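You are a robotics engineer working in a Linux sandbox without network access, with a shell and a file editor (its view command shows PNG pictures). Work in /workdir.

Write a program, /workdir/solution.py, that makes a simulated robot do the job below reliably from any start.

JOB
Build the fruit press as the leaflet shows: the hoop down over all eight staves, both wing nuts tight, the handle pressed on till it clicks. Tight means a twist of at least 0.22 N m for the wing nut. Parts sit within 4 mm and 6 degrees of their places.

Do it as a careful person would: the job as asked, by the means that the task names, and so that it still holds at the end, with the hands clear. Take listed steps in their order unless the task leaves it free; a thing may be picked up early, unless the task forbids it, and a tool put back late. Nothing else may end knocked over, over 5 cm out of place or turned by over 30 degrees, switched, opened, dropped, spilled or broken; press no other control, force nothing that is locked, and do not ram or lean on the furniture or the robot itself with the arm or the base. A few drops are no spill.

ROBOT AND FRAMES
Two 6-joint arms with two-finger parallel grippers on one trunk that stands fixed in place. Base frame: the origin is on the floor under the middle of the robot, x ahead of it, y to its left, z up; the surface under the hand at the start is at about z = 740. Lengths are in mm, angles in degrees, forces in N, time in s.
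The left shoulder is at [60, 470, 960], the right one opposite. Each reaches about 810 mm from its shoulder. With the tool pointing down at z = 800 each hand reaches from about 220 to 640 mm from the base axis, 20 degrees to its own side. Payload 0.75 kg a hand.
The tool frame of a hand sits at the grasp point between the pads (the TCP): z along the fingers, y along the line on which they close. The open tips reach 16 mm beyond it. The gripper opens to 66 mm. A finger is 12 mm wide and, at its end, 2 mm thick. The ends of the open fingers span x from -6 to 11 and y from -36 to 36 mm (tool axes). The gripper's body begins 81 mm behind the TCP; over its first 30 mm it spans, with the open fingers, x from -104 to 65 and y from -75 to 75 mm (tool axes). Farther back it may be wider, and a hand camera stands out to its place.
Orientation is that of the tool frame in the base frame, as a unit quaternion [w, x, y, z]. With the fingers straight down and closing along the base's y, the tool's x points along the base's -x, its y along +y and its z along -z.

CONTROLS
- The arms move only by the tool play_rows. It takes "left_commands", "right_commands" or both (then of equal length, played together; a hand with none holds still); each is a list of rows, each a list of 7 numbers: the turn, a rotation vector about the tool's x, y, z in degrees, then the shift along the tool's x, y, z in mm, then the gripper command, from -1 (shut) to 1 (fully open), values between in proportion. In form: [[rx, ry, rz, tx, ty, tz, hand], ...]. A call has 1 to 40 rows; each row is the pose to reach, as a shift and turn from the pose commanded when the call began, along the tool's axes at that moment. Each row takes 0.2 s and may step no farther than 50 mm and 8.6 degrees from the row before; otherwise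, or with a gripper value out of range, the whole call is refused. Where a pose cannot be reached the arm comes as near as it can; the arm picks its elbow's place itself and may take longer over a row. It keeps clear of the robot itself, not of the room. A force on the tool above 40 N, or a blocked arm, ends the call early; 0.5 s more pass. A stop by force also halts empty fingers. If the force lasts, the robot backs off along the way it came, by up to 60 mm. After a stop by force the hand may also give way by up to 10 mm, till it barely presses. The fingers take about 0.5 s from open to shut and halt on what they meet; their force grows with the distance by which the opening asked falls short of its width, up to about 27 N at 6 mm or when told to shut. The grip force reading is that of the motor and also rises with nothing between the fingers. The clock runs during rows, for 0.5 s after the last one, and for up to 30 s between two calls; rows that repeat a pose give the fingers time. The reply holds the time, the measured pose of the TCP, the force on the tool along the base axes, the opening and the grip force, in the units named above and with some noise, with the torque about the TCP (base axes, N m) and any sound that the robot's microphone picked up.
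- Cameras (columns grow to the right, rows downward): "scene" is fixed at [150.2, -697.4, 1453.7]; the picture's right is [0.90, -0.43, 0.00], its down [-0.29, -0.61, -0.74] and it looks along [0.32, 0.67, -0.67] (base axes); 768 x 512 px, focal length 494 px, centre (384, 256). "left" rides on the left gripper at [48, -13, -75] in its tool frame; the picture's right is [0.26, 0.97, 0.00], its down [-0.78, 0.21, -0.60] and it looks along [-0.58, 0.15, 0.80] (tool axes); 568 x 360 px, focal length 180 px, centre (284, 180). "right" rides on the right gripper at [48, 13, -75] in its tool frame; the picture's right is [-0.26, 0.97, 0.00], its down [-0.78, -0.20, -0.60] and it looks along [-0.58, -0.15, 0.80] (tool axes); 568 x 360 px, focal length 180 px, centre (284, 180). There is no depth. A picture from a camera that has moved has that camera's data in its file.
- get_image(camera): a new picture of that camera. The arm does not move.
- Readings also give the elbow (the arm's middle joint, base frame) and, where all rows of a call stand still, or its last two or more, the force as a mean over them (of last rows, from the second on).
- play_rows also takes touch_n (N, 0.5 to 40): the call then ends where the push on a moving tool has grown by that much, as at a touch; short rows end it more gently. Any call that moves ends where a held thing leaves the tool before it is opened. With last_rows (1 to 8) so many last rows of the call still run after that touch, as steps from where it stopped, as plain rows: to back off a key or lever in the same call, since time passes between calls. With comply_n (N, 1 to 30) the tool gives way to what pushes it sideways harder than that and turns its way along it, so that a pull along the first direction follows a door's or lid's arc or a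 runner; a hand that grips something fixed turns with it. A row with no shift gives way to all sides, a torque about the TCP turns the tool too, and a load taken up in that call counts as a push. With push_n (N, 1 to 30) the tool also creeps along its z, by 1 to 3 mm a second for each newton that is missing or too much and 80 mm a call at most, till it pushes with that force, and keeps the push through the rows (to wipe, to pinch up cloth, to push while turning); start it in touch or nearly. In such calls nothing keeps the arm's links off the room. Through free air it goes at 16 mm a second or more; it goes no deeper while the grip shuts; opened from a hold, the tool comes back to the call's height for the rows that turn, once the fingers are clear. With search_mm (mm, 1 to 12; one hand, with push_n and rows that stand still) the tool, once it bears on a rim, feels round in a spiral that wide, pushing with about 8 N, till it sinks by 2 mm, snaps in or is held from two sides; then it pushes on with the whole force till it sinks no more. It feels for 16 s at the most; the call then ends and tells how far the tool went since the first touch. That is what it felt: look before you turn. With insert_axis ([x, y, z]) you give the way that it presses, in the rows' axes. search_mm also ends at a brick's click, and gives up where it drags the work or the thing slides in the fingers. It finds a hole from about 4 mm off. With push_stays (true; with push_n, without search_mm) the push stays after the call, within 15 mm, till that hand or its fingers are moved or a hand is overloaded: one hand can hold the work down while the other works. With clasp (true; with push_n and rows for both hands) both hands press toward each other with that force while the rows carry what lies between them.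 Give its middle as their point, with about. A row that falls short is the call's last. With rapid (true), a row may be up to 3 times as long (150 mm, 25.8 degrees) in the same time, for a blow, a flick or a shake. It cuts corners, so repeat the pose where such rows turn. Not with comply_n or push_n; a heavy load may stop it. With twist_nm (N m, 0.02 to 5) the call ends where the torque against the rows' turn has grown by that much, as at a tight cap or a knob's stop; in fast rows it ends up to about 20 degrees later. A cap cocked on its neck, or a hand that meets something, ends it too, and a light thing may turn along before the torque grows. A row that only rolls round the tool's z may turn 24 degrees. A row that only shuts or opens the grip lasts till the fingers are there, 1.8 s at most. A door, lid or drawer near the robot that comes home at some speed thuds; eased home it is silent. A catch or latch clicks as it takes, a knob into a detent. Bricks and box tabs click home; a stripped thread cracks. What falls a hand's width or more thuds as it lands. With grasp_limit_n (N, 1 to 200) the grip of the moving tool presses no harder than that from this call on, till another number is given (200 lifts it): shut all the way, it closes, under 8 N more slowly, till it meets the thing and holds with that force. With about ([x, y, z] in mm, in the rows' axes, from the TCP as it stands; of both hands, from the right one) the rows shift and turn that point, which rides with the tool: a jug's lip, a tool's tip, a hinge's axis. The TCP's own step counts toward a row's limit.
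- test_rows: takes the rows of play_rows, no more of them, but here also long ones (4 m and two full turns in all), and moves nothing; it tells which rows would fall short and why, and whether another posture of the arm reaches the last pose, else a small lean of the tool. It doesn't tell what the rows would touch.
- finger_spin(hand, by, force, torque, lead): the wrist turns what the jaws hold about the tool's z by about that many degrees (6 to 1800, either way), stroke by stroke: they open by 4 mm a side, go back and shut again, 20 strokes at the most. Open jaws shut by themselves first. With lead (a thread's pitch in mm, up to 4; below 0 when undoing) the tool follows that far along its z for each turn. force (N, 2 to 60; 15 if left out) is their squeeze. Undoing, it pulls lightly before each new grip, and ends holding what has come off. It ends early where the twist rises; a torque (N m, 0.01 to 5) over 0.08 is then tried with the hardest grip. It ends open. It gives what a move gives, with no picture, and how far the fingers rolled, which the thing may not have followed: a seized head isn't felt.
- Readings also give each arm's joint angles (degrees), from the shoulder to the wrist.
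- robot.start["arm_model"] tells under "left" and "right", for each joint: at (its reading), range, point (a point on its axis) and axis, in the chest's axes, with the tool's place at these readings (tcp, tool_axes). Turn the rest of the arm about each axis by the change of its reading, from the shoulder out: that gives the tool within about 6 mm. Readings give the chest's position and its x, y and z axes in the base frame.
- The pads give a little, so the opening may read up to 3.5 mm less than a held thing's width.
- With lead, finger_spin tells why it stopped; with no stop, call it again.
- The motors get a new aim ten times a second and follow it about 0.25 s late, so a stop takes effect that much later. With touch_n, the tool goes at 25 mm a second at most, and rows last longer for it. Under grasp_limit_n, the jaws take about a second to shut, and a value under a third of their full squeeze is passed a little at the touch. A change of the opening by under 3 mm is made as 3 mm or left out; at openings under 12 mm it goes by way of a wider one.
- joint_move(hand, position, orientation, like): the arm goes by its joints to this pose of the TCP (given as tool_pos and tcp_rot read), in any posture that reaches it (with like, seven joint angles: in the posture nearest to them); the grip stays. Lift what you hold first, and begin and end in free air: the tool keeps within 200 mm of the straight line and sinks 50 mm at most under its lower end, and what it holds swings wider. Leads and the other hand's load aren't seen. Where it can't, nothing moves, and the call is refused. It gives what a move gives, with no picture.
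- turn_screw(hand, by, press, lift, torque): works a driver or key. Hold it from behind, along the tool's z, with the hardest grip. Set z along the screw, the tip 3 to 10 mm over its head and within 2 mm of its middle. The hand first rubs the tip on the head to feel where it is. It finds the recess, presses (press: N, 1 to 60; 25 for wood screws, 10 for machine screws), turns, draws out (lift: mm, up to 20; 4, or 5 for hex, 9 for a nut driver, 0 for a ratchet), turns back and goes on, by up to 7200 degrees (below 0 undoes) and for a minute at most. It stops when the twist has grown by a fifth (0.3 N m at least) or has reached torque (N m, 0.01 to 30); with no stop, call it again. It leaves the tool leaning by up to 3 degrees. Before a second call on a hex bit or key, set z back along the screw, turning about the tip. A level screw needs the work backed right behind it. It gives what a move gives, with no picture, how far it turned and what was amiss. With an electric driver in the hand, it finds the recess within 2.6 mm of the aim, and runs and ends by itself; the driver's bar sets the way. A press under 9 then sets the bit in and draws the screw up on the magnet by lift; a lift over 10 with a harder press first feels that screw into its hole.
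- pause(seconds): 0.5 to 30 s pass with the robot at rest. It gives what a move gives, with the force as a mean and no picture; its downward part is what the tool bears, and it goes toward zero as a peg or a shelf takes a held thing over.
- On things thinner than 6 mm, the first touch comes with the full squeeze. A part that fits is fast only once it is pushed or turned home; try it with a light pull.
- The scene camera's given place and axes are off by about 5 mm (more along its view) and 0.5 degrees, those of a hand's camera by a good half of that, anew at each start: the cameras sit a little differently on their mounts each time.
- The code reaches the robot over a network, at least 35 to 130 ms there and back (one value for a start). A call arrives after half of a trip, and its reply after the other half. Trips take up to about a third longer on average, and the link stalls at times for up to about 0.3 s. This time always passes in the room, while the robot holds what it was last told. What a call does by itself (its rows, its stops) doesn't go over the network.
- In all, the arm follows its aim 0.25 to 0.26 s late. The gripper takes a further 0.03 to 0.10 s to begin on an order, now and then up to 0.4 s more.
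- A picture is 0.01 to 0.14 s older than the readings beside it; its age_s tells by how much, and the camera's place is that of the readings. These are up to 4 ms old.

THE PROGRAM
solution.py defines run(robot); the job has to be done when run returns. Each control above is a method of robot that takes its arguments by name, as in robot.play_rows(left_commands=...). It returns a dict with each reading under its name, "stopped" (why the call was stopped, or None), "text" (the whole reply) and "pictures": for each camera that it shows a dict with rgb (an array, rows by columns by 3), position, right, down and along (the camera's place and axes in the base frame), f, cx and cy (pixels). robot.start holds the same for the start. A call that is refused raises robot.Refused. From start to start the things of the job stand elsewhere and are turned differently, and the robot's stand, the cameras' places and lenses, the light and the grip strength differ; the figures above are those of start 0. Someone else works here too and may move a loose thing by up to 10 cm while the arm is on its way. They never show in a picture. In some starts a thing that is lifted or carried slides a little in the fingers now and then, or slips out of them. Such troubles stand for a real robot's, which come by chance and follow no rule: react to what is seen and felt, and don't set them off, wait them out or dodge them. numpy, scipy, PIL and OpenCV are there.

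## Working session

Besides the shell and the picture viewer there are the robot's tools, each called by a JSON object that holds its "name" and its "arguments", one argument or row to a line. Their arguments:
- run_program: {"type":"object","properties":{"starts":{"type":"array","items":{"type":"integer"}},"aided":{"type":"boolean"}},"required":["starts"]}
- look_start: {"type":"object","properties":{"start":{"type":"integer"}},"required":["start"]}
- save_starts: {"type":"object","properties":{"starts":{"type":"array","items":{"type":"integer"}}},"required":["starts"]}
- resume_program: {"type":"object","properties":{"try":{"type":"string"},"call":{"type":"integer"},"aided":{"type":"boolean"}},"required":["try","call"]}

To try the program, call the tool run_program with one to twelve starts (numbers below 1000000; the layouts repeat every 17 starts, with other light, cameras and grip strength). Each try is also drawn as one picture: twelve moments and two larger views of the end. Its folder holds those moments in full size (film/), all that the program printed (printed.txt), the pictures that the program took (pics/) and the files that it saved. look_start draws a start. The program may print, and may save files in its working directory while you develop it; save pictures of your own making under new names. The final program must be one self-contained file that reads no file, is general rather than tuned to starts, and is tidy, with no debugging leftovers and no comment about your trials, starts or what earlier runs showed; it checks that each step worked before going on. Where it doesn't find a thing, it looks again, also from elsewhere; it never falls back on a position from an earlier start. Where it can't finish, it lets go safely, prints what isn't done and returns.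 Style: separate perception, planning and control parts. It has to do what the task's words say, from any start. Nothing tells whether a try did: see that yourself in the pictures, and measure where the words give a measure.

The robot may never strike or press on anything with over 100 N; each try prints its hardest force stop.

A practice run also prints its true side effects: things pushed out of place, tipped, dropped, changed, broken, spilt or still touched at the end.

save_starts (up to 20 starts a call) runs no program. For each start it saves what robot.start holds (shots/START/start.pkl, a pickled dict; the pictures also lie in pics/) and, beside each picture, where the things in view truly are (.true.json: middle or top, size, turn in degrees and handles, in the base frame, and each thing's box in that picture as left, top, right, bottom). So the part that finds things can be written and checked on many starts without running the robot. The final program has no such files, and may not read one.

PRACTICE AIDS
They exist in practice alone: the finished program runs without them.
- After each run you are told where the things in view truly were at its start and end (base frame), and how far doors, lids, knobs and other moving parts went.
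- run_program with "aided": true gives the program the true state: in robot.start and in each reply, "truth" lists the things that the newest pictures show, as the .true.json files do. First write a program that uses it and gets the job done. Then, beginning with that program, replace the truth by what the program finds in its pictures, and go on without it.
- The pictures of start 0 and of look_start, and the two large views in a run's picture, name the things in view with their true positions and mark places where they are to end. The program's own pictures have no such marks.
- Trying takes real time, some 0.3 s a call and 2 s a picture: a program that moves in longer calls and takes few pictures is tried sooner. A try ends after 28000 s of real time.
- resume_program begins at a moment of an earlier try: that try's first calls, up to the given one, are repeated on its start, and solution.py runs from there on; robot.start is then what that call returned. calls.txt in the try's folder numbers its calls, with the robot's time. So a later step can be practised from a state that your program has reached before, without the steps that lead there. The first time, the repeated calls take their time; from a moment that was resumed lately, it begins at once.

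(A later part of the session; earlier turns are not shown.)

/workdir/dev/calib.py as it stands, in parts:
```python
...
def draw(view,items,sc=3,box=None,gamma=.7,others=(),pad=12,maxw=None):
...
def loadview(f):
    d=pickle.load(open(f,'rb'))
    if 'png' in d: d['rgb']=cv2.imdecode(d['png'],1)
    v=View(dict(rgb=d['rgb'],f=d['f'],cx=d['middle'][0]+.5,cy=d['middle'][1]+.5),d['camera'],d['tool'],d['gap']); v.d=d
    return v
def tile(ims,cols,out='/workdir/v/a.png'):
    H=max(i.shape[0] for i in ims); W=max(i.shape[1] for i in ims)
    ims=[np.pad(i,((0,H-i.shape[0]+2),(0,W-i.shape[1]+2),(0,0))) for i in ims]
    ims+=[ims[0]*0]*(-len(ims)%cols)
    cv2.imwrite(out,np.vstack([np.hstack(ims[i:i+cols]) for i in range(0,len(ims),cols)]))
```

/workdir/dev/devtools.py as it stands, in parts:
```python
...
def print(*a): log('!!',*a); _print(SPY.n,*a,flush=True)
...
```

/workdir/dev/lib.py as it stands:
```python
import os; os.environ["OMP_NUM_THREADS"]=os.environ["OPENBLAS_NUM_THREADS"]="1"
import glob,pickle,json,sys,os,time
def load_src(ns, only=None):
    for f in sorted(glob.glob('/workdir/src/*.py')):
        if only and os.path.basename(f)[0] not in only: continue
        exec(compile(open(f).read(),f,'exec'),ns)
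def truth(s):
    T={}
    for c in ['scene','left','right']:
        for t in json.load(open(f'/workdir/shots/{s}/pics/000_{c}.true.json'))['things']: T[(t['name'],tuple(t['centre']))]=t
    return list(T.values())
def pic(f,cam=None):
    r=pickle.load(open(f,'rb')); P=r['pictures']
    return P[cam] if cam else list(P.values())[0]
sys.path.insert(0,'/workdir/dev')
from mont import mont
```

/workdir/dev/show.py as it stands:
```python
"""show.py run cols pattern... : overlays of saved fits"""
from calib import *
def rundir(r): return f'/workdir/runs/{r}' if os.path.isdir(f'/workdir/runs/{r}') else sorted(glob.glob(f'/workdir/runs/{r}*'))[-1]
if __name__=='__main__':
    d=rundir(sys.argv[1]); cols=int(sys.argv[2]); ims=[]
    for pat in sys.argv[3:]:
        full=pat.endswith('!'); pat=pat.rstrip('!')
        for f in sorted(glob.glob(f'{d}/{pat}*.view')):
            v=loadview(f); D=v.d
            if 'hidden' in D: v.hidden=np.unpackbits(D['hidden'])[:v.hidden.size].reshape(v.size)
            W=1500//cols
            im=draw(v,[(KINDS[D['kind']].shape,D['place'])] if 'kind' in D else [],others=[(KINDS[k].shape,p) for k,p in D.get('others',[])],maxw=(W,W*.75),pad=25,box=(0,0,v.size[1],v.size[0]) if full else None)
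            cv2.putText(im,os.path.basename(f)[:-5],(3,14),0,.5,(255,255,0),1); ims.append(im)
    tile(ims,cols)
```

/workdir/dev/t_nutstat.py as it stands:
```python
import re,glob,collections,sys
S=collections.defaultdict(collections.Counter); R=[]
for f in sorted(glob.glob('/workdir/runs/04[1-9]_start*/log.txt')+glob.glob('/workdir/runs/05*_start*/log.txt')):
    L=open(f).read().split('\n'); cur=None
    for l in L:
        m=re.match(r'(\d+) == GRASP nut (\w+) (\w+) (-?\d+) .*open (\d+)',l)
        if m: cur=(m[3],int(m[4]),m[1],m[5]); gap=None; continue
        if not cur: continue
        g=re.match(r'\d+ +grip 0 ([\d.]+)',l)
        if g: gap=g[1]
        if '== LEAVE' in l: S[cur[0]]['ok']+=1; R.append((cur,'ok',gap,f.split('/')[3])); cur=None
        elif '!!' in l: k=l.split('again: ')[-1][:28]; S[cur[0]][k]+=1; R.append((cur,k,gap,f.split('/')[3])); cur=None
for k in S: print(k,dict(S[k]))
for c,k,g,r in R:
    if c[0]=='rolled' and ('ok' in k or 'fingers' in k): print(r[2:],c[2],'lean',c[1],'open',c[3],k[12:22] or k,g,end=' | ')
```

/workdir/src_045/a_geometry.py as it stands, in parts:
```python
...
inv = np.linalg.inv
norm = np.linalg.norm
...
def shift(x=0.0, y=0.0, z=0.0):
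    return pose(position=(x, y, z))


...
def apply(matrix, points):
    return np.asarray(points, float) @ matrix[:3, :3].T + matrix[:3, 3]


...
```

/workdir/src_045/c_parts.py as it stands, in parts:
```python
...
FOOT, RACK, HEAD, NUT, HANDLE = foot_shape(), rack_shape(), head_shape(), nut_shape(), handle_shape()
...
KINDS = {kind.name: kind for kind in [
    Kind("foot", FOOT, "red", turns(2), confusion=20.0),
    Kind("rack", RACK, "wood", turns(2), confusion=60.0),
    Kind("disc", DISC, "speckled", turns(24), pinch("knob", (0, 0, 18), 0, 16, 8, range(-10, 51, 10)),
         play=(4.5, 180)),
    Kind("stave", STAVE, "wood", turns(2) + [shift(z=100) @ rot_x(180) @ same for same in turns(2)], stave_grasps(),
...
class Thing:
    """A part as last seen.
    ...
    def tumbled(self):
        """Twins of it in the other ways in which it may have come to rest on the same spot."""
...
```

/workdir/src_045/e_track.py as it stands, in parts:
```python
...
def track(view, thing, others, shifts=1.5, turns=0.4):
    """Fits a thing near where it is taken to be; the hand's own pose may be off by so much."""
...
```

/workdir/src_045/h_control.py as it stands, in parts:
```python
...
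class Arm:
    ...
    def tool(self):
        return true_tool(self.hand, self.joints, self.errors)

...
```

```bash
cd /workdir/dev && cat > t_nt.py <<'E'
from calib import *
from show import rundir
import sys
for a in sys.argv[1:]:
    r,pat=a.split(':'); d=rundir(r)
    for f in sorted(glob.glob(f'{d}/{pat}*.view')):
        v=loadview(f); D=v.d
        if D.get('kind')!='nut': continue
        c=apply(D['place'],NUT.centre)
        T=sorted([t for t in D['truth'] if 'nut' in t['name']],key=lambda t:norm(t['centre']-c))[:1]
        print(r,os.path.basename(f),'fit c',c.round(1),'z',D['place'][:3,2].round(2),'x',D['place'][:3,0].round(2),'rest',D['rest'][2,:3].round(2) if 'rest' in D else '',[{k:v for k,v in t.items() if k!='box'} for t in T])
E
python3 t_nt.py 045_start75:073 045_start75:072 045_start72:003 045_start72:002 045_start70:010 2>&1 | cut -c1-400; cat world.py
```

```text
045_start75 0730_nut.view fit c [ 478.5 -224.9  747.4] z [ 0.37 -0.72 -0.59] x [ 0.89  0.45 -0.  ] rest [ 0.    0.81 -0.59] [{'name': 'wing nut', 'centre': [471.0, -231.0, 749.0], 'size': [42.0, 18.0, 22.0], 'yaw': 38.0, 'tilt': 90, 'foot_top_z': [735.0, 763.0]}]
045_start75 0733_nut.view fit c [ 477.5 -224.3  746.6] z [ 0.33 -0.74 -0.59] x [ 0.91  0.41 -0.  ] rest [ 0.    0.81 -0.59] [{'name': 'wing nut', 'centre': [471.0, -231.0, 749.0], 'size': [42.0, 18.0, 22.0], 'yaw': 38.0, 'tilt': 90, 'foot_top_z': [735.0, 763.0]}]
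045_start75 0722_nut.view fit c [ 489.6 -225.8  750.1] z [-0.87 -0.5  -0.01] x [ 0.48 -0.84  0.26] rest [0.26 0.97 0.  ] [{'name': 'wing nut', 'centre': [471.0, -231.0, 749.0], 'size': [42.0, 18.0, 22.0], 'yaw': 38.0, 'tilt': 90, 'foot_top_z': [735.0, 763.0]}]
045_start72 0030_nut.view fit c [366.2 232.1 747.4] z [ 0.16  0.79 -0.59] x [-0.98  0.19 -0.  ] rest [ 0.    0.81 -0.59] [{'name': 'wing nut', 'centre': [368.0, 231.0, 749.0], 'size': [42.0, 18.0, 22.0], 'yaw': 169.0, 'tilt': 90, 'foot_top_z': [740.0, 758.0]}]
045_start72 0032_nut.view fit c [366.2 232.2 748.6] z [ 0.16  0.79 -0.59] x [-0.98  0.2  -0.  ] rest [ 0.    0.81 -0.59] [{'name': 'wing nut', 'centre': [368.0, 231.0, 749.0], 'size': [42.0, 18.0, 22.0], 'yaw': 169.0, 'tilt': 90, 'foot_top_z': [740.0, 758.0]}]
045_start70 0104_nut.view fit c [ 443.1 -252.3  749.9] z [-0.81  0.07 -0.59] x [ 0.09  1.   -0.  ] rest [ 0.   -0.81 -0.59] [{'name': 'wing nut', 'centre': [442.0, -252.0, 749.0], 'size': [42.0, 18.0, 22.0], 'yaw': -96.0, 'tilt': 90, 'foot_top_z': [735.0, 763.0]}]
045_start70 0106_nut.view fit c [ 442.6 -252.2  750.4] z [-0.81  0.08 -0.59] x [ 0.1   0.99 -0.  ] rest [ 0.   -0.81 -0.59] [{'name': 'wing nut', 'centre': [442.0, -252.0, 749.0], 'size': [42.0, 18.0, 22.0], 'yaw': -96.0, 'tilt': 90, 'foot_top_z': [735.0, 763.0]}]
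NAMES={'press foot':'foot','strainer disc':'disc','stave':'stave','hoop':'hoop','press head':'head','wing nut':'nut','press handle':'handle','stave rack':'rack'}
LYING_NUT=KINDS['nut'].rests[1]
def true_place(t):
    k=NAMES[t['name']]; z=t['foot_top_z'][0]-TABLE_Z
    rest=shift(z=z) if z>1 else np.eye(4)
    if k=='nut' and t['tilt']>60: rest=LYING_NUT
    return on_table(*t['centre'][:2],t['yaw'])@(shift(0,13.5) if k=='foot' else rest),rest
def world_from_truth(L):
    return [Thing(KINDS[NAMES[t['name']]],*true_place(t)) for t in sorted(L,key=lambda t:t['name']!='press foot') if t['name'] in NAMES]
```

```bash
cd /workdir/runs && grep -n -E "==|!!|track nut|find nut" 045_start75/log.txt | awk -F: '{print $2":"$3}' | awk '$1>=700' | cut -c1-190 | head -90
```

```text
712 !! Trying again: stopped in row 1 (right hand)
722 track nut 0.17 61 moved [ 1.7 -1.1  7.6] [-0.  -0.1  0.1]:
722 track nut 0.26 57 moved [-2.4 -0.5  6.8] [-0.   0.2 -1.1]:
722 track nut 0.22 45 moved [2.8 0.2 7.9] [ 0.  -0.2  0.1]:
722 track nut 0.01 31 moved [-0.3  0.  -0.3] [-0.   0.  -0.1]:
722 track nut 0.0 11 moved [ 0. -0. -0.] [-0. -0.  0.]:
722 track nut 0.19 62 moved [-2.6 -0.9 -1.1] [-0.1  0.2 -0.2]:
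722 track nut 0.26 57 moved [ 0.2 -1.1 -0.5] [-0.1  0.  -1. ]:
722 track nut 0.22 45 moved [ 4.6 -0.8  1.1] [-0.1 -0.4  0.1]:
728 find nut 6 (array([ 479.5, -227. ,  749. ]), 39, 90, [([471.0, -231.0, 749.0], 38.0, 90)]):
728 == GRASP nut right rolled -65 41 cost 3.75 open 48 [ 479.5 -227.   749. ]:
730 track nut 0.72 98 moved [ 0.2  0.  -1.3] [-0.  -0.   0.5]:
730 track nut 0.56 98 moved [ 0.3 -0.3 -0.7] [ -0.1   0.2 -10.3]:
730 track nut 0.34 95 moved [-0.7 -1.2 -0.9] [  0.    0.1 -18.9]:
730 track nut 0.51 81 moved [-1.1  2.  -0.7] [ -0.    0.  -16.9]:
733 track nut 0.74 116 moved [-0.1 -0.1 -0.2] [-0.   0.  -0.2]:
733 track nut 0.49 117 moved [ 0.5 -1.1 -0.1] [ -0.2   0.2 -13.3]:
733 track nut 0.36 113 moved [-1.7 -0.7 -1.7] [  0.    0.  -15.1]:
733 track nut 0.41 107 moved [-2.2  2.6 -1.4] [ -0.    0.  -20.2]:
745 !! Trying again: the fingers did not get the nut.
747 == GRASP nut right rolled 65 41 cost 4.93 open 48 [ 479.6 -227.   747.6]:
750 track nut 0.26 95 moved [-25.8   3.4   1.4] [  0.    0.  -40.5]:
750 track nut 0.23 105 moved [-32.4   4.3   0.5] [ 0.   0.1 23.9]:
750 track nut 0.21 97 moved [-31.6   4.9   0.2] [ 0.   0.1 20.1]:
750 track nut 0.25 99 moved [-30.2   6.5   0.8] [  0.1   0.1 -37. ]:
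750 track nut 0.33 102 moved [-25.6   5.6   6.9] [ -0.    0.3 -42.3]:
750 track nut 0.27 97 moved [-32.9   4.7  -1.1] [ 0.1  0.2 22.2]:
750 track nut 0.28 95 moved [-36.1   7.8 -11. ] [-0.2 -0.3 11.6]:
750 track nut 0.28 97 moved [-31.8   3.9   4. ] [-0.3  0.3 21.1]:
750 !! Trying again: the nut is not where it was.
759 track nut 0.41 59 moved [-26.4   4.6   1.7] [  0.1   0.2 -50.6]:
759 track nut 0.27 55 moved [-7.6 10.1  1.4] [ 0.1  0.  -4. ]:
759 track nut 0.34 48 moved [-26.6   7.9   1.1] [  0.1   0.2 -45.8]:
759 track nut 0.01 30 moved [-0.5  0.2 -0.5] [-0.   0.1  0.1]:
759 track nut 0.04 60 moved [-1.8  2.5 -0.1] [ 0.2  0.1 -0.4]:
759 track nut 0.03 56 moved [0.8 1.5 0.6] [ 0.1 -0.1 -1.7]:
759 track nut 0.04 45 moved [ 0.5  2.1 -0.1] [ 0.2 -0.  -1.1]:
765 find nut 6 (array([ 454.1, -218.3,  748.1]), -22, 126, [([445.0, -224.0, 748.0], -23.0, 125)]):
765 == GRASP nut right tips -115 41 cost 2.45 open 51 [ 454.1 -218.3  748.1]:
767 track nut 0.7 83 moved [-1.  -1.6  0.7] [-0.2  0.1 -0.4]:
767 track nut 0.35 99 moved [-1.3 -1.7 -0.3] [ 0. -0. -0.]:
767 track nut 0.36 103 moved [-1.2 -2.  -0.4] [  0.   -0.  -12.4]:
767 track nut 0.31 102 moved [-0.1 -1.4 -0.2] [ 0.  -0.1  8.6]:
769 track nut 0.75 72 moved [-0.1 -0.5 -0.5] [ 0.1 -0.1  0.4]:
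769 track nut 0.34 115 moved [-0.1 -1.  -0.2] [ 0.1 -0.  -1.7]:
769 track nut 0.37 120 moved [-0.4 -0.9 -1.2] [  0.1  -0.  -13.1]:
769 track nut 0.31 118 moved [ 0.7 -0.4 -0.8] [ 0.  -0.  10.2]:
779 == LEAVE None cost 17.6 open 65 [ 459.3 -214.9  749.1]:
797 track nut 0.76 67 moved [ 3.7 -1.6 -4.4] [-0.1  0.8  2.6]:
797 track nut 0.7 76 moved [ 3.2 -1.4 -4.3] [-0.8 -1.   5.5]:
797 track nut 0.75 79 moved [ 4.  -1.3 -1.4] [-0.7 -1.5  0.7]:
797 track nut 0.42 93 moved [ 3.5 -2.5 -0.2] [-1.7  1.1  2.7]:
797 == LEFT nut [ 459.  -226.3  749. ] -23 [([451.0, -231.0, 749.0], -24.0, 90)] foot [([359.0, -6.0, 845.0], -86.0, 0)]:
797 == GRASP nut right rolled 65 41 cost 3.63 open 48 [ 459.  -226.3  749. ]:
800 track nut 0.74 84 moved [ 1.8  1.  -0.9] [ 0.  -0.1 -0.8]:
800 track nut 0.67 89 moved [1.9 0.7 0.5] [ 0.1  0.1 -1.9]:
800 track nut 0.47 96 moved [ 2.3  0.6 -0.2] [ 0.1  0.  -2.2]:
800 track nut 0.46 96 moved [1.5 0.4 2.5] [ 0.1  0.1 -7. ]:
802 track nut 0.74 103 moved [0.2 0.4 0.3] [0.  0.  0.1]:
802 track nut 0.7 116 moved [0.4 0.2 1.1] [ 0.2  0.2 -0.4]:
802 track nut 0.46 116 moved [ 0.9  0.1 -0.4] [ 0.1  0.1 -0.2]:
802 track nut 0.39 113 moved [-0.1 -0.3  3. ] [ 0.   0.1 -5.1]:
813 !! Trying again: the fingers did not get the nut.
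815 == GRASP nut right rolled -45 41 cost 6.82 open 48 [ 461.  -225.   748.5]:
818 track nut 0.23 93 moved [-24.8   8.3  -0.7] [-0.1  0.1 32.4]:
818 track nut 0.21 104 moved [-23.9   9.    0.1] [ 0.   0.1 13.3]:
818 track nut 0.23 106 moved [-31.1   4.8  -0.7] [ -0.1   0.1 -11.9]:
818 track nut 0.18 102 moved [-26.1   4.3   0.2] [  0.1   0.1 -28.6]:
818 track nut 0.3 93 moved [-24.3  21.5  -8.3] [ 0.1  0.4 22.3]:
818 track nut 0.33 91 moved [-21.8  32.7 -14.4] [-0.   0.6 17.1]:
818 track nut 0.24 102 moved [-30.4   9.7  -3.3] [-0.1  0.4 -4.7]:
818 track nut 0.19 111 moved [-37.7 -19.7  10.8] [  0.2  -0.4 -76. ]:
818 !! Trying again: the nut is not where it was.
827 track nut 0.23 60 moved [-24.2  -1.2   0.6] [-0.1  0.2  6.9]:
827 track nut 0.23 60 moved [-24.8   7.3  -0.2] [-0.1  0.2 30.8]:
827 track nut 0.12 38 moved [-20.2   1.4   0.1] [-0.   0.3  2. ]:
827 track nut 0.07 57 moved [-3.3  0.5 -0.8] [-0.   0.2  0.7]:
827 track nut 0.03 43 moved [ 0.8 -0.6 -0.2] [-0.1 -0.1  0.7]:
827 track nut 0.08 40 moved [-5.1  0.5 -0.8] [ 0.   0.5 -0. ]:
827 track nut 0.02 61 moved [-0.4  0.8  0. ] [ 0.1  0.  -0.7]:
827 track nut 0.04 60 moved [0.6 0.5 0.1] [ 0.  -0.  -0.6]:
827 track nut 0.05 39 moved [-7.4  1.9 -1.3] [ 0.2  0.7 -0.6]:
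833 find nut 6 (array([ 427.4, -210.8,  749. ]), -96, 90, [([419.0, -216.0, 749.0], -97.0, 90)]):
833 == GRASP nut right rolled -45 41 cost 5.82 open 48 [ 427.4 -210.8  749. ]:
835 track nut 0.71 95 moved [-1.2  2.5 -1.5] [-0.   0.1  0.3]:
835 track nut 0.44 93 moved [-0.9  2.2 -1.4] [-0.1  0.2 20.6]:
835 track nut 0.4 80 moved [-1.8 -1.1 -1.1] [-0.1 -0.  43.3]:
835 track nut 0.3 92 moved [-4.3  1.9 -0.9] [ 0.   0.1 -0. ]:
837 track nut 0.69 117 moved [ 0.5 -0.7 -0.1] [-0.  -0.  -0.1]:
837 track nut 0.35 107 moved [-0.6 -0.3 -0.6] [-0.2  0.2 18.2]:
```

```bash
cd /workdir/runs && awk '$1>=731 && $1<=745' 045_start75/log.txt | grep -v track | cut -c1-170; echo; awk '$1>=803 && $1<=813' 045_start75/log.txt | grep -v track | cut -c1-170;  echo; awk '$1>=31 && $1<=42' 045_start72/log.txt | grep -v track | cut -c1-170; echo;  awk '$1>=105 && $1<=115' 045_start70/log.txt | grep -v track | cut -c1-170; cd ../dev; python3 t_nutstat.py; grep -n "def clearance" -A22 ../src/b_shapes.py
```

```text
731   step to [ 490.1 -235.8  765.7] miss [ 3.  -1.9  1.9] F [1.8 0.8 1.3] gap 47.8
732   step to [ 490.1 -235.8  765.7] miss [ 0.1 -1.2 -0.9] F [1.8 1.2 0.8] gap 47.8
734   step to [ 484.6 -232.1  752.1] miss [1.1 0.1 1.2] F [1.2 0.5 2.5] gap 47.8
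735   step to [ 483.4 -231.3  749.1] miss [1.1 0.2 0.5] F [1.7 0.1 1.2] gap 47.8
736   step to [ 482.2 -230.4  746.1] miss [-0.9  0.3 -0. ] F [1.1 0.1 1.3] gap 47.8
737   step to [ 481.  -229.6  743.1] miss [-0.2 -0.2  2.5] F [-4.7 -2.8  4.9] gap 47.5
738   step to [ 481.  -229.6  743.1] miss [-0.2 -0.2  2.5] F [-5.3 -3.3  5.9] gap 47.2
739   step to [ 481.  -229.6  743.1] miss [-0.1 -0.1  2.5] F [-5.8 -4.3  8.4] gap 47.0
741   grip 0 0.0
743   grip 48 47.8
744   step to [ 491.  -235.5  767. ] miss [-0.2  0.9  1.2] F [-0.9 -0.2 -2.6] gap 47.8
745   step to [ 502.6 -243.7  796.8] miss [-0.2  0.7  0.3] F [-0.8  0.1 -3.1] gap 47.8
745 !! Trying again: the fingers did not get the nut.

803   step to [ 458.7 -231.7  753. ] miss [-0.3 -0.6  0. ] F [-3.4 -1.4  1.6] gap 47.5
804   step to [ 458.9 -230.3  750. ] miss [ 0.9 -0.2  0.1] F [-3.9 -1.6  2.2] gap 47.5
805   step to [ 459.1 -228.8  747. ] miss [-0.1 -0.7  0.4] F [-3.8 -1.8  2.4] gap 47.5
806   step to [ 459.3 -227.4  744. ] miss [ 0.5 -1.8  2.1] F [-5.7 -4.7  6.6] gap 47.2
807   step to [ 459.3 -227.4  744. ] miss [ 0.8 -1.7  2.1] F [-6.8 -5.8  7.9] gap 47.0
809   grip 0 0.0
811   grip 48 47.5
812   step to [ 462.5 -238.1  773.7] miss [1.7 0.8 2.5] F [ 4.6  2.1 -3.2] gap 47.5
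813   step to [ 459.9 -252.5  803.3] miss [ 0.  -0.3  0.2] F [ 4.7  0.2 -3.5] gap 47.5
813 !! Trying again: the fingers did not get the nut.

31   step to [366.7 247.5 765.7] miss [-1.1  1.6  0.2] F [-2.8  2.1  2.5] gap 48.0
33   step to [366.9 240.7 752.4] miss [0.1 0.8 0.6] F [-2.9  2.   3.4] gap 48.0
34   step to [367.  239.2 749.4] miss [0.7 0.  0. ] F [-2.3  1.9  3.4] gap 48.0
35   step to [367.1 237.7 746.4] miss [-0.2 -0.3  0.5] F [-3.2  3.1  2.5] gap 48.0
36   step to [367.2 236.3 743.5] miss [0.5 0.3 1.9] F [-5.1  6.  10.8] gap 48.3
38   grip 0 0.0
40   grip 48 47.7
41   step to [370.2 245.9 766.6] miss [ 1.6 -2.   0.2] F [ 3.1 -1.9 -3.1] gap 47.7
42   step to [368.7 260.4 796.2] miss [-0.2  0.2 -1.2] F [ 2.9 -1.1 -3.8] gap 47.7
42 !! Trying again: the fingers did not get the nut.

105   step to [ 430.  -248.   767.8] miss [-0.6  0.7  1.2] F [-2.4 -2.2  1.6] gap 48.6
107   step to [ 436.2 -250.6  754.5] miss [-0.9  0.   1.2] F [-2.3 -1.3  2.3] gap 48.6
108   step to [ 437.6 -251.1  751.5] miss [-0.  -0.2  0.4] F [-4.  -1.2  2.7] gap 48.6
109   step to [ 438.9 -251.6  748.5] miss [-0.  -0.  -0.5] F [-2.9 -2.7  2.3] gap 48.6
110   step to [ 440.3 -252.2  745.5] miss [-0.9  0.9  2. ] F [-9.8 -3.8 10.1] gap 47.9
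112   grip 0 0.0
114   grip 48 47.9
115   step to [ 432.9 -244.3  774. ] miss [ 2.7 -0.2  1.5] F [ 2.4  3.6 -4. ] gap 47.9
tips {'ok': 171, 'the nut is not where it was.': 8, 'the nut lies otherwise than ': 16, 'stopped in row 4 (left hand)': 1, 'the fingers did not get the ': 1}
rolled {'the nut is not where it was.': 5, 'ok': 28, 'the arm fell short of a pose': 3, 'the nut lies otherwise than ': 14, 'stopped in row 1 (right hand': 1, 'the fingers did not get the ': 6, 'the fingers do not get round': 1}
body {'ok': 5}
wing {'the fingers did not get the ': 1, 'the nut lies otherwise than ': 1}
rough {'ok': 4, 'the nut is not where it was.': 2, 'the fingers did not get the ': 1}
1_start21 46 lean -135 open 48 ok 40.3 | 1_start21 83 lean 65 open 48 ok 40.3 | 1_start21 153 lean 75 open 48 ok 40.3 | 1_start24 58 lean 75 open 48 ok 40.3 | 1_start25 75 lean -65 open 51 ok 40.4 | 1_start31 97 lean 75 open 48 ok 40.5 | 2_start41 96 lean 75 open 48 ok 40.5 | 2_start41 163 lean 75 open 48 ok 40.5 | 2_start42 73 lean -65 open 51 ok 40.3 | 2_start42 964 lean 75 open 48 ok 40.6 | 2_start48 97 lean 75 open 48 ok 40.3 | 3_start51 874 lean -105 open 51 ok 40.4 | 3_start51 910 lean 75 open 51 ok 40.4 | 3_start52 108 lean 75 open 48 ok 40.3 | 3_start53 27 lean 75 open 48 ok 40.3 | 3_start55 27 lean 75 open 48 ok 40.4 | 3_start55 96 lean 75 open 48 ok 40.4 | 3_start57 64 lean -65 open 48 ok 40.3 | 3_start58 63 lean 75 open 48 ok 40.3 | 3_start58 714 lean 75 open 48 ok 40.3 | 3_start59 74 lean -65 open 51 ok 40.3 | 3_start65 163 lean 75 open 48 ok 40.3 | 5_start68 849 lean -65 open 48 ok 40.4 | 5_start70 101 lean 65 open 48 did not ge 0.0 | 5_start70 165 lean -65 open 48 ok 40.3 | 5_start72 27 lean -65 open 48 did not ge 0.0 | 5_start72 49 lean 75 open 48 ok 40.3 | 5_start72 111 lean 75 open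 48 ok 40.3 | 5_start74 61 lean 75 open 48 ok 40.4 | 5_start75 62 lean -65 open 48 did not ge 16.2 | 5_start75 728 lean -65 open 48 did not ge 0.0 | 5_start75 797 lean 65 open 48 did not ge 0.0 | 5_start75 833 lean -45 open 48 do not get None | 5_start75 843 lean 55 open 48 did not ge 0.0 | 5_start76 59 lean 75 open 48 ok 40.3 | 105:    def clearance(self, place, cloud, limit):
106-        corners = apply(place, self.corners)
107-        result = min(limit, (corners[:, 2] - self.margins).min() - TABLE_Z + 4)
108-        border = limit + self.margins.max()
109-        near = cloud[((cloud > corners.min(0) - border) & (cloud < corners.max(0) + border)).all(1)]
110-        if len(near):
111-            heights = self.planes[:, :3] @ apply(inv(place), near).T.astype(np.float32) + self.planes[:, 3:]
112-            result = min(result, heights.reshape(-1, 6, len(near)).max(1).min())
113-        return float(result)
```

```bash
cd /workdir && cp solution.py dev/solution_045.py && cat > solution.py <<'E'
import numpy as np, cv2
def run(robot):
    s=robot.start
    hand=min(('left','right'),key=lambda h:s[h+'_tool_pos'][2])
    ims=[robot.get_image(camera=hand)['pictures'][hand]['rgb']]
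    print(s[hand+'_tool_pos'],s[hand+'_finger_gap'],s[hand+'_contact_force'])
    for o in (44,40,34,20,0):
        r=robot.play_rows(**{hand+'_commands':[[0,0,0,0,0,0,o/33-1]]*2})
        print(o,r[hand+'_tool_pos'],r[hand+'_finger_gap'],r[hand+'_contact_force'],[(t['centre'],t['yaw'],t['tilt'],t['foot_top_z']) for t in r.get('truth',[]) if 'nut' in t['name']])
        ims.append(robot.get_image(camera=hand)['pictures'][hand]['rgb'])
    ims=[cv2.resize(i[130:300,170:400],None,fx=2,fy=2,interpolation=cv2.INTER_CUBIC) for i in ims]
    cv2.imwrite('close.png',np.vstack([np.hstack(ims[:3]),np.hstack(ims[3:])])[...,::-1])
E
sed -n '105,114p' runs/045_start70/calls.txt | cut -c1-150
```

```text
105 203.2 s play_rows
106 203.3 s get_image
107 204.6 s play_rows
108 205.3 s play_rows
109 206.1 s play_rows
110 206.9 s play_rows
111 207.7 s play_rows
112 209.0 s play_rows
113 209.8 s play_rows
114 211.2 s play_rows
```

{"name": "resume_program", "arguments": {
  "try": "045_start70",
  "call": 111,
  "aided": true
}}

```text
start 70: the program ran to its end; ended at 214 s after 11 calls; force stops 0; side effects: none; picture: runs/046_start70/film.png
truly, at the start (base frame, mm): press foot middle [441.0, -38.0, 845.0], turned -90.0 degrees; strainer disc middle [334.0, -345.0, 753.0], turned 85.0 degrees; stave middle [365.0, 203.0, 802.0], turned -92.0 degrees; stave middle [415.0, 202.0, 802.0], turned -92.0 degrees; stave middle [465.0, 201.0, 802.0], turned -92.0 degrees; stave middle [515.0, 199.0, 802.0], turned -92.0 degrees; stave middle [363.0, 134.0, 802.0], turned -92.0 degrees; stave middle [413.0, 132.0, 802.0], turned -92.0 degrees; stave middle [463.0, 131.0, 802.0], turned -92.0 degrees; stave middle [513.0, 129.0, 802.0], turned -92.0 degrees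; hoop middle [404.0, -511.0, 749.0], turned -21.0 degrees; press head middle [610.0, -310.0, 800.0], turned 71.0 degrees; wing nut middle [534.0, 325.0, 749.0], turned 62.0 degrees; wing nut middle [303.0, -162.0, 749.0], turned -50.0 degrees; press handle middle [370.0, 284.0, 751.0], turned -111.0 degrees; stave rack middle [439.0, 166.0, 753.0], turned -92.0 degrees
truly, at the end (base frame, mm): press foot middle [441.0, -38.0, 845.0], turned -90.0 degrees; strainer disc middle [334.0, -345.0, 753.0], turned 85.0 degrees; stave middle [365.0, 203.0, 802.0], turned -92.0 degrees; stave middle [415.0, 202.0, 802.0], turned -92.0 degrees; stave middle [465.0, 201.0, 802.0], turned -92.0 degrees; stave middle [515.0, 199.0, 802.0], turned -92.0 degrees; stave middle [363.0, 134.0, 802.0], turned -92.0 degrees; stave middle [413.0, 132.0, 802.0], turned -92.0 degrees; stave middle [463.0, 131.0, 802.0], turned -92.0 degrees; stave middle [513.0, 129.0, 802.0], turned -92.0 degrees; hoop middle [404.0, -511.0, 749.0], turned -21.0 degrees; press head middle [610.0, -310.0, 800.0], turned 71.0 degrees; wing nut middle [382.0, 387.0, 751.0], turned -66.0 degrees; wing nut middle [456.0, -237.0, 749.0], turned -130.0 degrees; press handle middle [370.0, 284.0, 751.0], turned -111.0 degrees; stave rack middle [439.0, 166.0, 753.0], turned -92.0 degrees
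[425.2, -238.6, 760.1] 47.9 [-2.1, -0.6, 1.6]
44 [425.3, -238.2, 760.3] 44.1 [0.2, 0.2, -1.7] [([382.0, 387.0, 751.0], -66.0, 0, [740.0, 762.0]), ([442.0, -251.0, 749.0], -96.0, 90, [734.0, 763.0])]
40 [425.8, -237.9, 760.3] 41.0 [1.2, 2.2, -0.6] [([382.0, 387.0, 751.0], -66.0, 0, [740.0, 762.0]), ([442.0, -250.0, 749.0], -97.0, 90, [734.0, 763.0])]
34 [427.4, -237.0, 765.0] 33.8 [-0.4, -0.6, 1.2] [([382.0, 387.0, 751.0], -66.0, 0, [740.0, 762.0]), ([444.0, -245.0, 749.0], -91.0, 90, [734.0, 764.0])]
20 [427.0, -236.9, 764.8] 19.8 [0.3, 0.9, -0.9] [([382.0, 387.0, 751.0], -66.0, 0, [740.0, 762.0]), ([456.0, -237.0, 749.0], -130.0, 90, [735.0, 763.0])]
0 [428.3, -235.9, 765.4] 0.0 [2.1, 2.4, 0.5] [([382.0, 387.0, 751.0], -66.0, 0, [740.0, 762.0]), ([456.0, -237.0, 749.0], -130.0, 90, [735.0, 763.0])]
```

```bash
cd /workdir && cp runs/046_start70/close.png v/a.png
```

```text
(no output)
```

View /workdir/v/a.png

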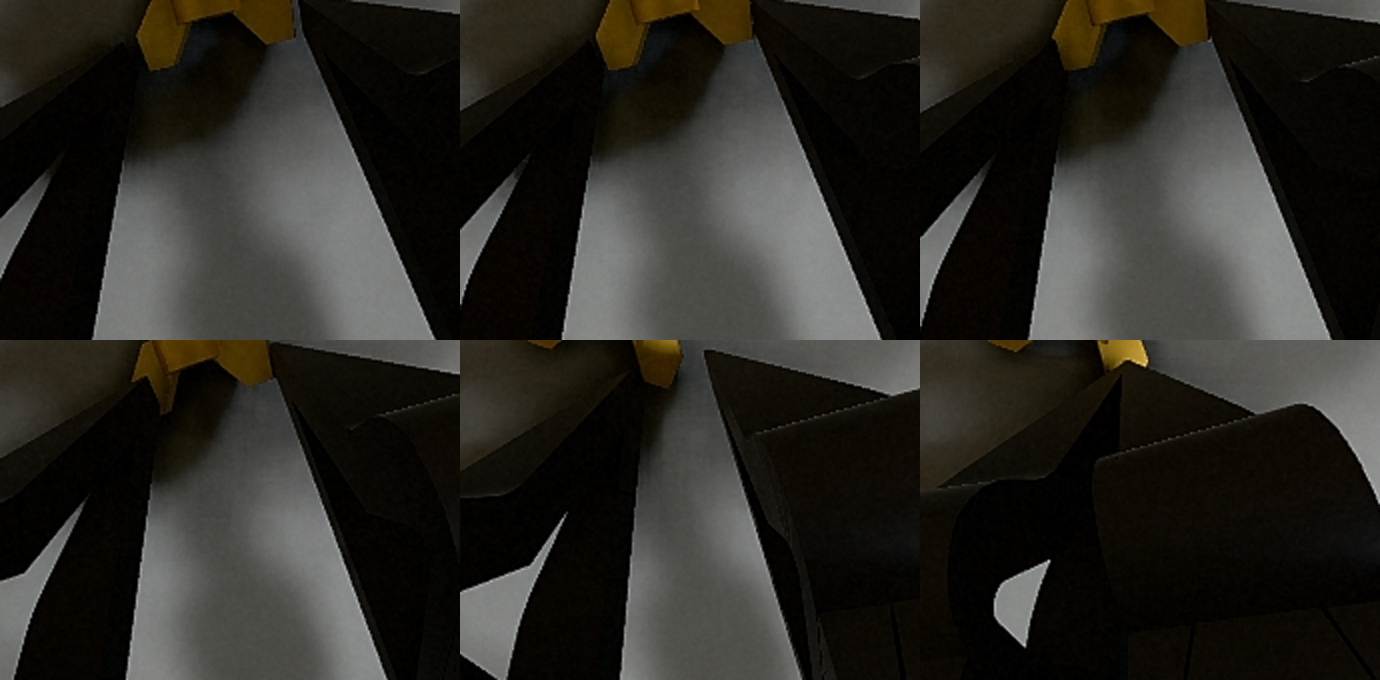

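```bash
cd /workdir/dev && cp solution_045.py ../solution.py && cat > t_nt.py <<'E'
from calib import *
from show import rundir
import sys
ims=[]
for a in sys.argv[1:]:
    r,pat=a.split(':'); d=rundir(r)
    for f in sorted(glob.glob(f'{d}/{pat}*.view')):
        v=loadview(f); D=v.d
        if D.get('kind')!='nut': continue
        t=Thing(KINDS['nut'],D['prior'],D['rest'],3.0)
        R=[]
        for tw in [t,*t.tumbled()]:
            fit=track(v,tw,[]); R.append((fit.support,fit.place))
        R.sort(key=lambda x:-x[0])
        T=sorted([q for q in D['truth'] if 'nut' in q['name']],key=lambda q:norm(q['centre']-t.centre))[0]
        print(r,os.path.basename(f),v.hand,'tool y',v.tool[:3,1].round(2),'tool z',v.tool[:3,2].round(2),T['yaw'],T['foot_top_z'])
        for s,p in R[:2]:
            loc=shift(z=-25)@inv(v.tool)@p
            print('   ',round(s,2),'x',p[:3,0].round(2),'wing tips in tool',apply(loc,[(21,0,12.3),(19.9,0,22),(-21,0,12.3),(-19.9,0,22)]).round(1).tolist())
        ims.append(draw(v,[(NUT,R[0][1])],maxw=(480,400),pad=30))
tile(ims,3)
E
python3 t_nt.py 045_start70:0106 045_start72:0032 045_start75:0733 045_start75:0802 045_start72:005 045_start74:006 2>&1 | cut -c1-250
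```

```text
Traceback (most recent call last):
  File "/workdir/dev/t_nt.py", line 16, in <module>
    print(r,os.path.basename(f),v.hand,'tool y',v.tool[:3,1].round(2),'tool z',v.tool[:3,2].round(2),T['yaw'],T['foot_top_z'])
                                ^^^^^^
AttributeError: 'View' object has no attribute 'hand'
```

View /workdir/v/a.png

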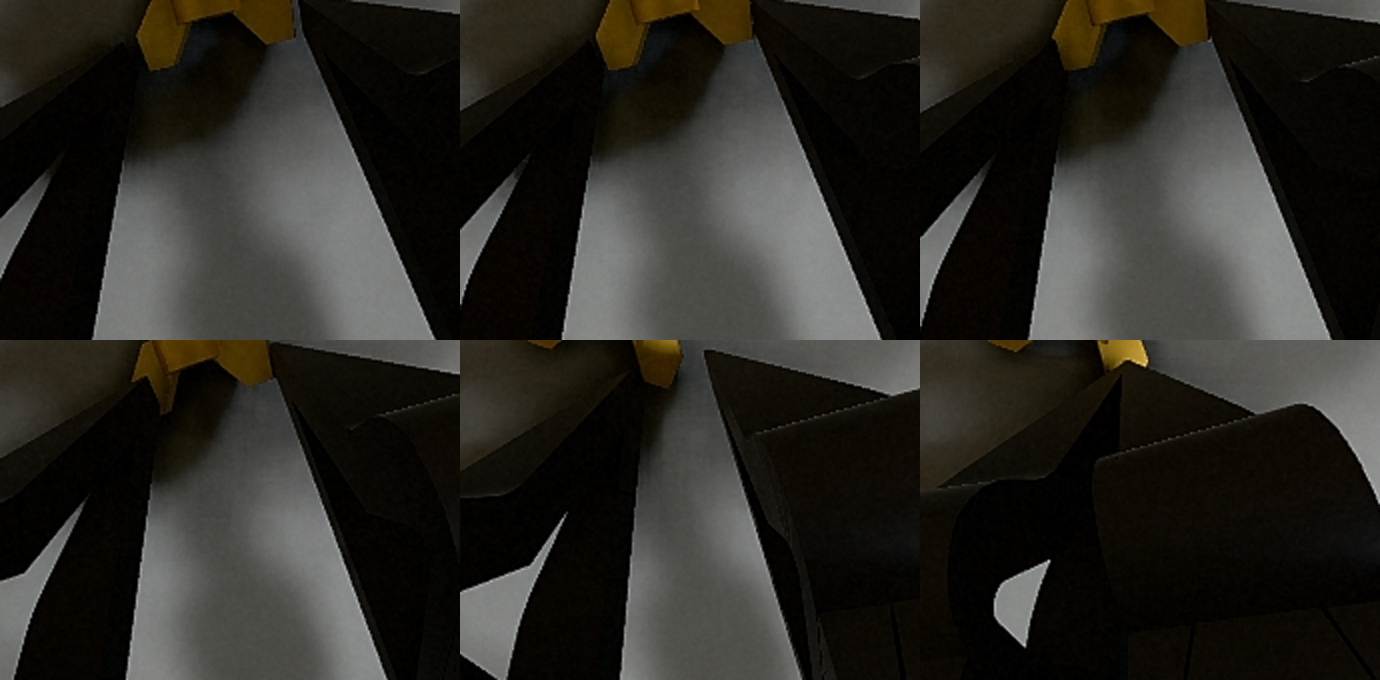

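```bash
cd /workdir/dev && sed -i "s/v.hand,/D['hand'],/" t_nt.py && python3 t_nt.py 045_start70:0106 045_start72:0032 045_start75:0733 045_start75:0802 045_start72:005 045_start74:006 2>&1 | cut -c1-250
```

```text
045_start70 0106_nut.view right tool y [-0.12 -0.99  0.13] tool z [ 0.41 -0.16 -0.9 ] -96.0 [735.0, 763.0]
    0.77 x [ 0.11  0.99 -0.  ] wing tips in tool [[9.2, -19.8, 13.2], [0.4, -18.6, 9.2], [7.4, 21.9, 18.2], [-1.3, 20.9, 13.9]]
    0.76 x [ 0.11  0.96 -0.26] wing tips in tool [[7.6, -19.9, 16.6], [-1.1, -18.8, 12.4], [10.1, 21.7, 11.7], [1.3, 20.7, 7.7]]
045_start72 0032_nut.view left tool y [ 0.97 -0.2   0.12] tool z [ 0.03 -0.44 -0.9 ] 169.0 [740.0, 758.0]
    0.72 x [-0.98  0.2   0.  ] wing tips in tool [[-3.1, -18.2, 11.0], [5.8, -17.1, 7.0], [-1.0, 23.4, 15.8], [7.8, 22.4, 11.6]]
    0.47 x [-0.9   0.34  0.26] wing tips in tool [[-2.9, -15.6, 5.3], [5.9, -13.1, 1.8], [-2.0, 22.9, 22.2], [6.7, 23.4, 17.8]]
045_start75 0733_nut.view right tool y [-0.77 -0.63  0.13] tool z [-0.36  0.25 -0.9 ] 38.0 [735.0, 763.0]
    0.74 x [ 0.75  0.61 -0.26] wing tips in tool [[-2.0, -21.2, 15.5], [6.7, -20.1, 11.2], [-4.5, 20.5, 10.4], [4.4, 19.4, 6.5]]
    0.49 x [ 0.9   0.44 -0.01] wing tips in tool [[0.5, -20.0, 7.0], [9.0, -16.8, 3.5], [-6.0, 20.6, 15.5], [2.9, 21.7, 11.6]]
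045_start75 0802_nut.view right tool y [ 0.91 -0.39 -0.13] tool z [ 0.06  0.44 -0.9 ] -24.0 [735.0, 763.0]
    0.74 x [-0.89  0.38  0.26] wing tips in tool [[8.4, -22.8, 12.2], [-0.4, -21.7, 8.2], [6.0, 18.9, 17.3], [-2.7, 17.8, 13.0]]
    0.7 x [-0.92  0.4   0.  ] wing tips in tool [[6.9, -22.8, 15.5], [-1.8, -21.8, 11.2], [8.8, 18.9, 10.7], [-0.0, 17.7, 6.7]]
045_start72 0051_nut.view left tool y [-0.75 -0.65  0.13] tool z [ 0.09 -0.28 -0.96] -138.0 [735.0, 763.0]
    0.78 x [ 0.72  0.65 -0.26] wing tips in tool [[9.2, -18.7, 47.5], [-0.1, -17.5, 44.8], [11.2, 22.9, 42.2], [1.8, 21.9, 39.8]]
    0.76 x [ 0.75  0.66 -0.  ] wing tips in tool [[11.2, -18.6, 41.2], [1.8, -17.5, 38.7], [9.9, 23.1, 46.2], [0.6, 22.0, 43.5]]
045_start72 0053_nut.view left tool y [-0.73 -0.67  0.13] tool z [ 0.08 -0.28 -0.96] -138.0 [735.0, 763.0]
    0.79 x [ 0.72  0.65 -0.26] wing tips in tool [[7.8, -19.7, 14.6], [-1.5, -18.6, 11.9], [9.1, 22.0, 9.3], [-0.3, 20.9, 6.9]]
    0.7 x [ 0.76  0.65 -0.01] wing tips in tool [[10.2, -19.5, 8.6], [0.8, -18.7, 6.1], [7.5, 22.1, 13.3], [-1.7, 20.7, 10.6]]
045_start74 0061_nut.view left tool y [-0.61 -0.79 -0.02] tool z [-0.05  0.06 -1.  ] -129.0 [735.0, 763.0]
    0.56 x [0.61 0.75 0.26] wing tips in tool [[6.4, -16.9, 32.5], [-3.3, -16.1, 33.5], [5.9, 23.8, 42.7], [-3.7, 22.5, 43.2]]
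    0.44 x [0.56 0.83 0.  ] wing tips in tool [[4.7, -17.0, 38.3], [-4.9, -15.4, 39.0], [7.0, 24.9, 37.5], [-2.7, 24.4, 38.2]]
045_start74 0063_nut.view left tool y [-0.62 -0.77 -0.13] tool z [ 0.28 -0.07 -0.96] -129.0 [735.0, 763.0]
    0.7 x [0.62 0.79 0.  ] wing tips in tool [[1.4, -23.7, 43.1], [-7.9, -22.4, 40.4], [3.6, 17.9, 38.1], [-5.8, 17.0, 35.7]]
    0.68 x [0.61 0.75 0.26] wing tips in tool [[3.3, -23.6, 38.1], [-6.1, -22.5, 35.7], [1.8, 18.0, 43.4], [-7.5, 16.9, 40.7]]
045_start74 0065_nut.view left tool y [-0.62 -0.77 -0.13] tool z [ 0.28 -0.06 -0.96] -129.0 [735.0, 763.0]
    0.77 x [0.6 0.8 0. ] wing tips in tool [[4.5, -22.7, 15.0], [-4.8, -21.2, 12.3], [7.5, 18.9, 10.1], [-1.9, 18.2, 7.7]]
    0.75 x [0.61 0.75 0.26] wing tips in tool [[7.1, -22.3, 9.3], [-2.3, -21.3, 6.9], [5.6, 19.3, 14.5], [-3.8, 18.2, 11.8]]
```

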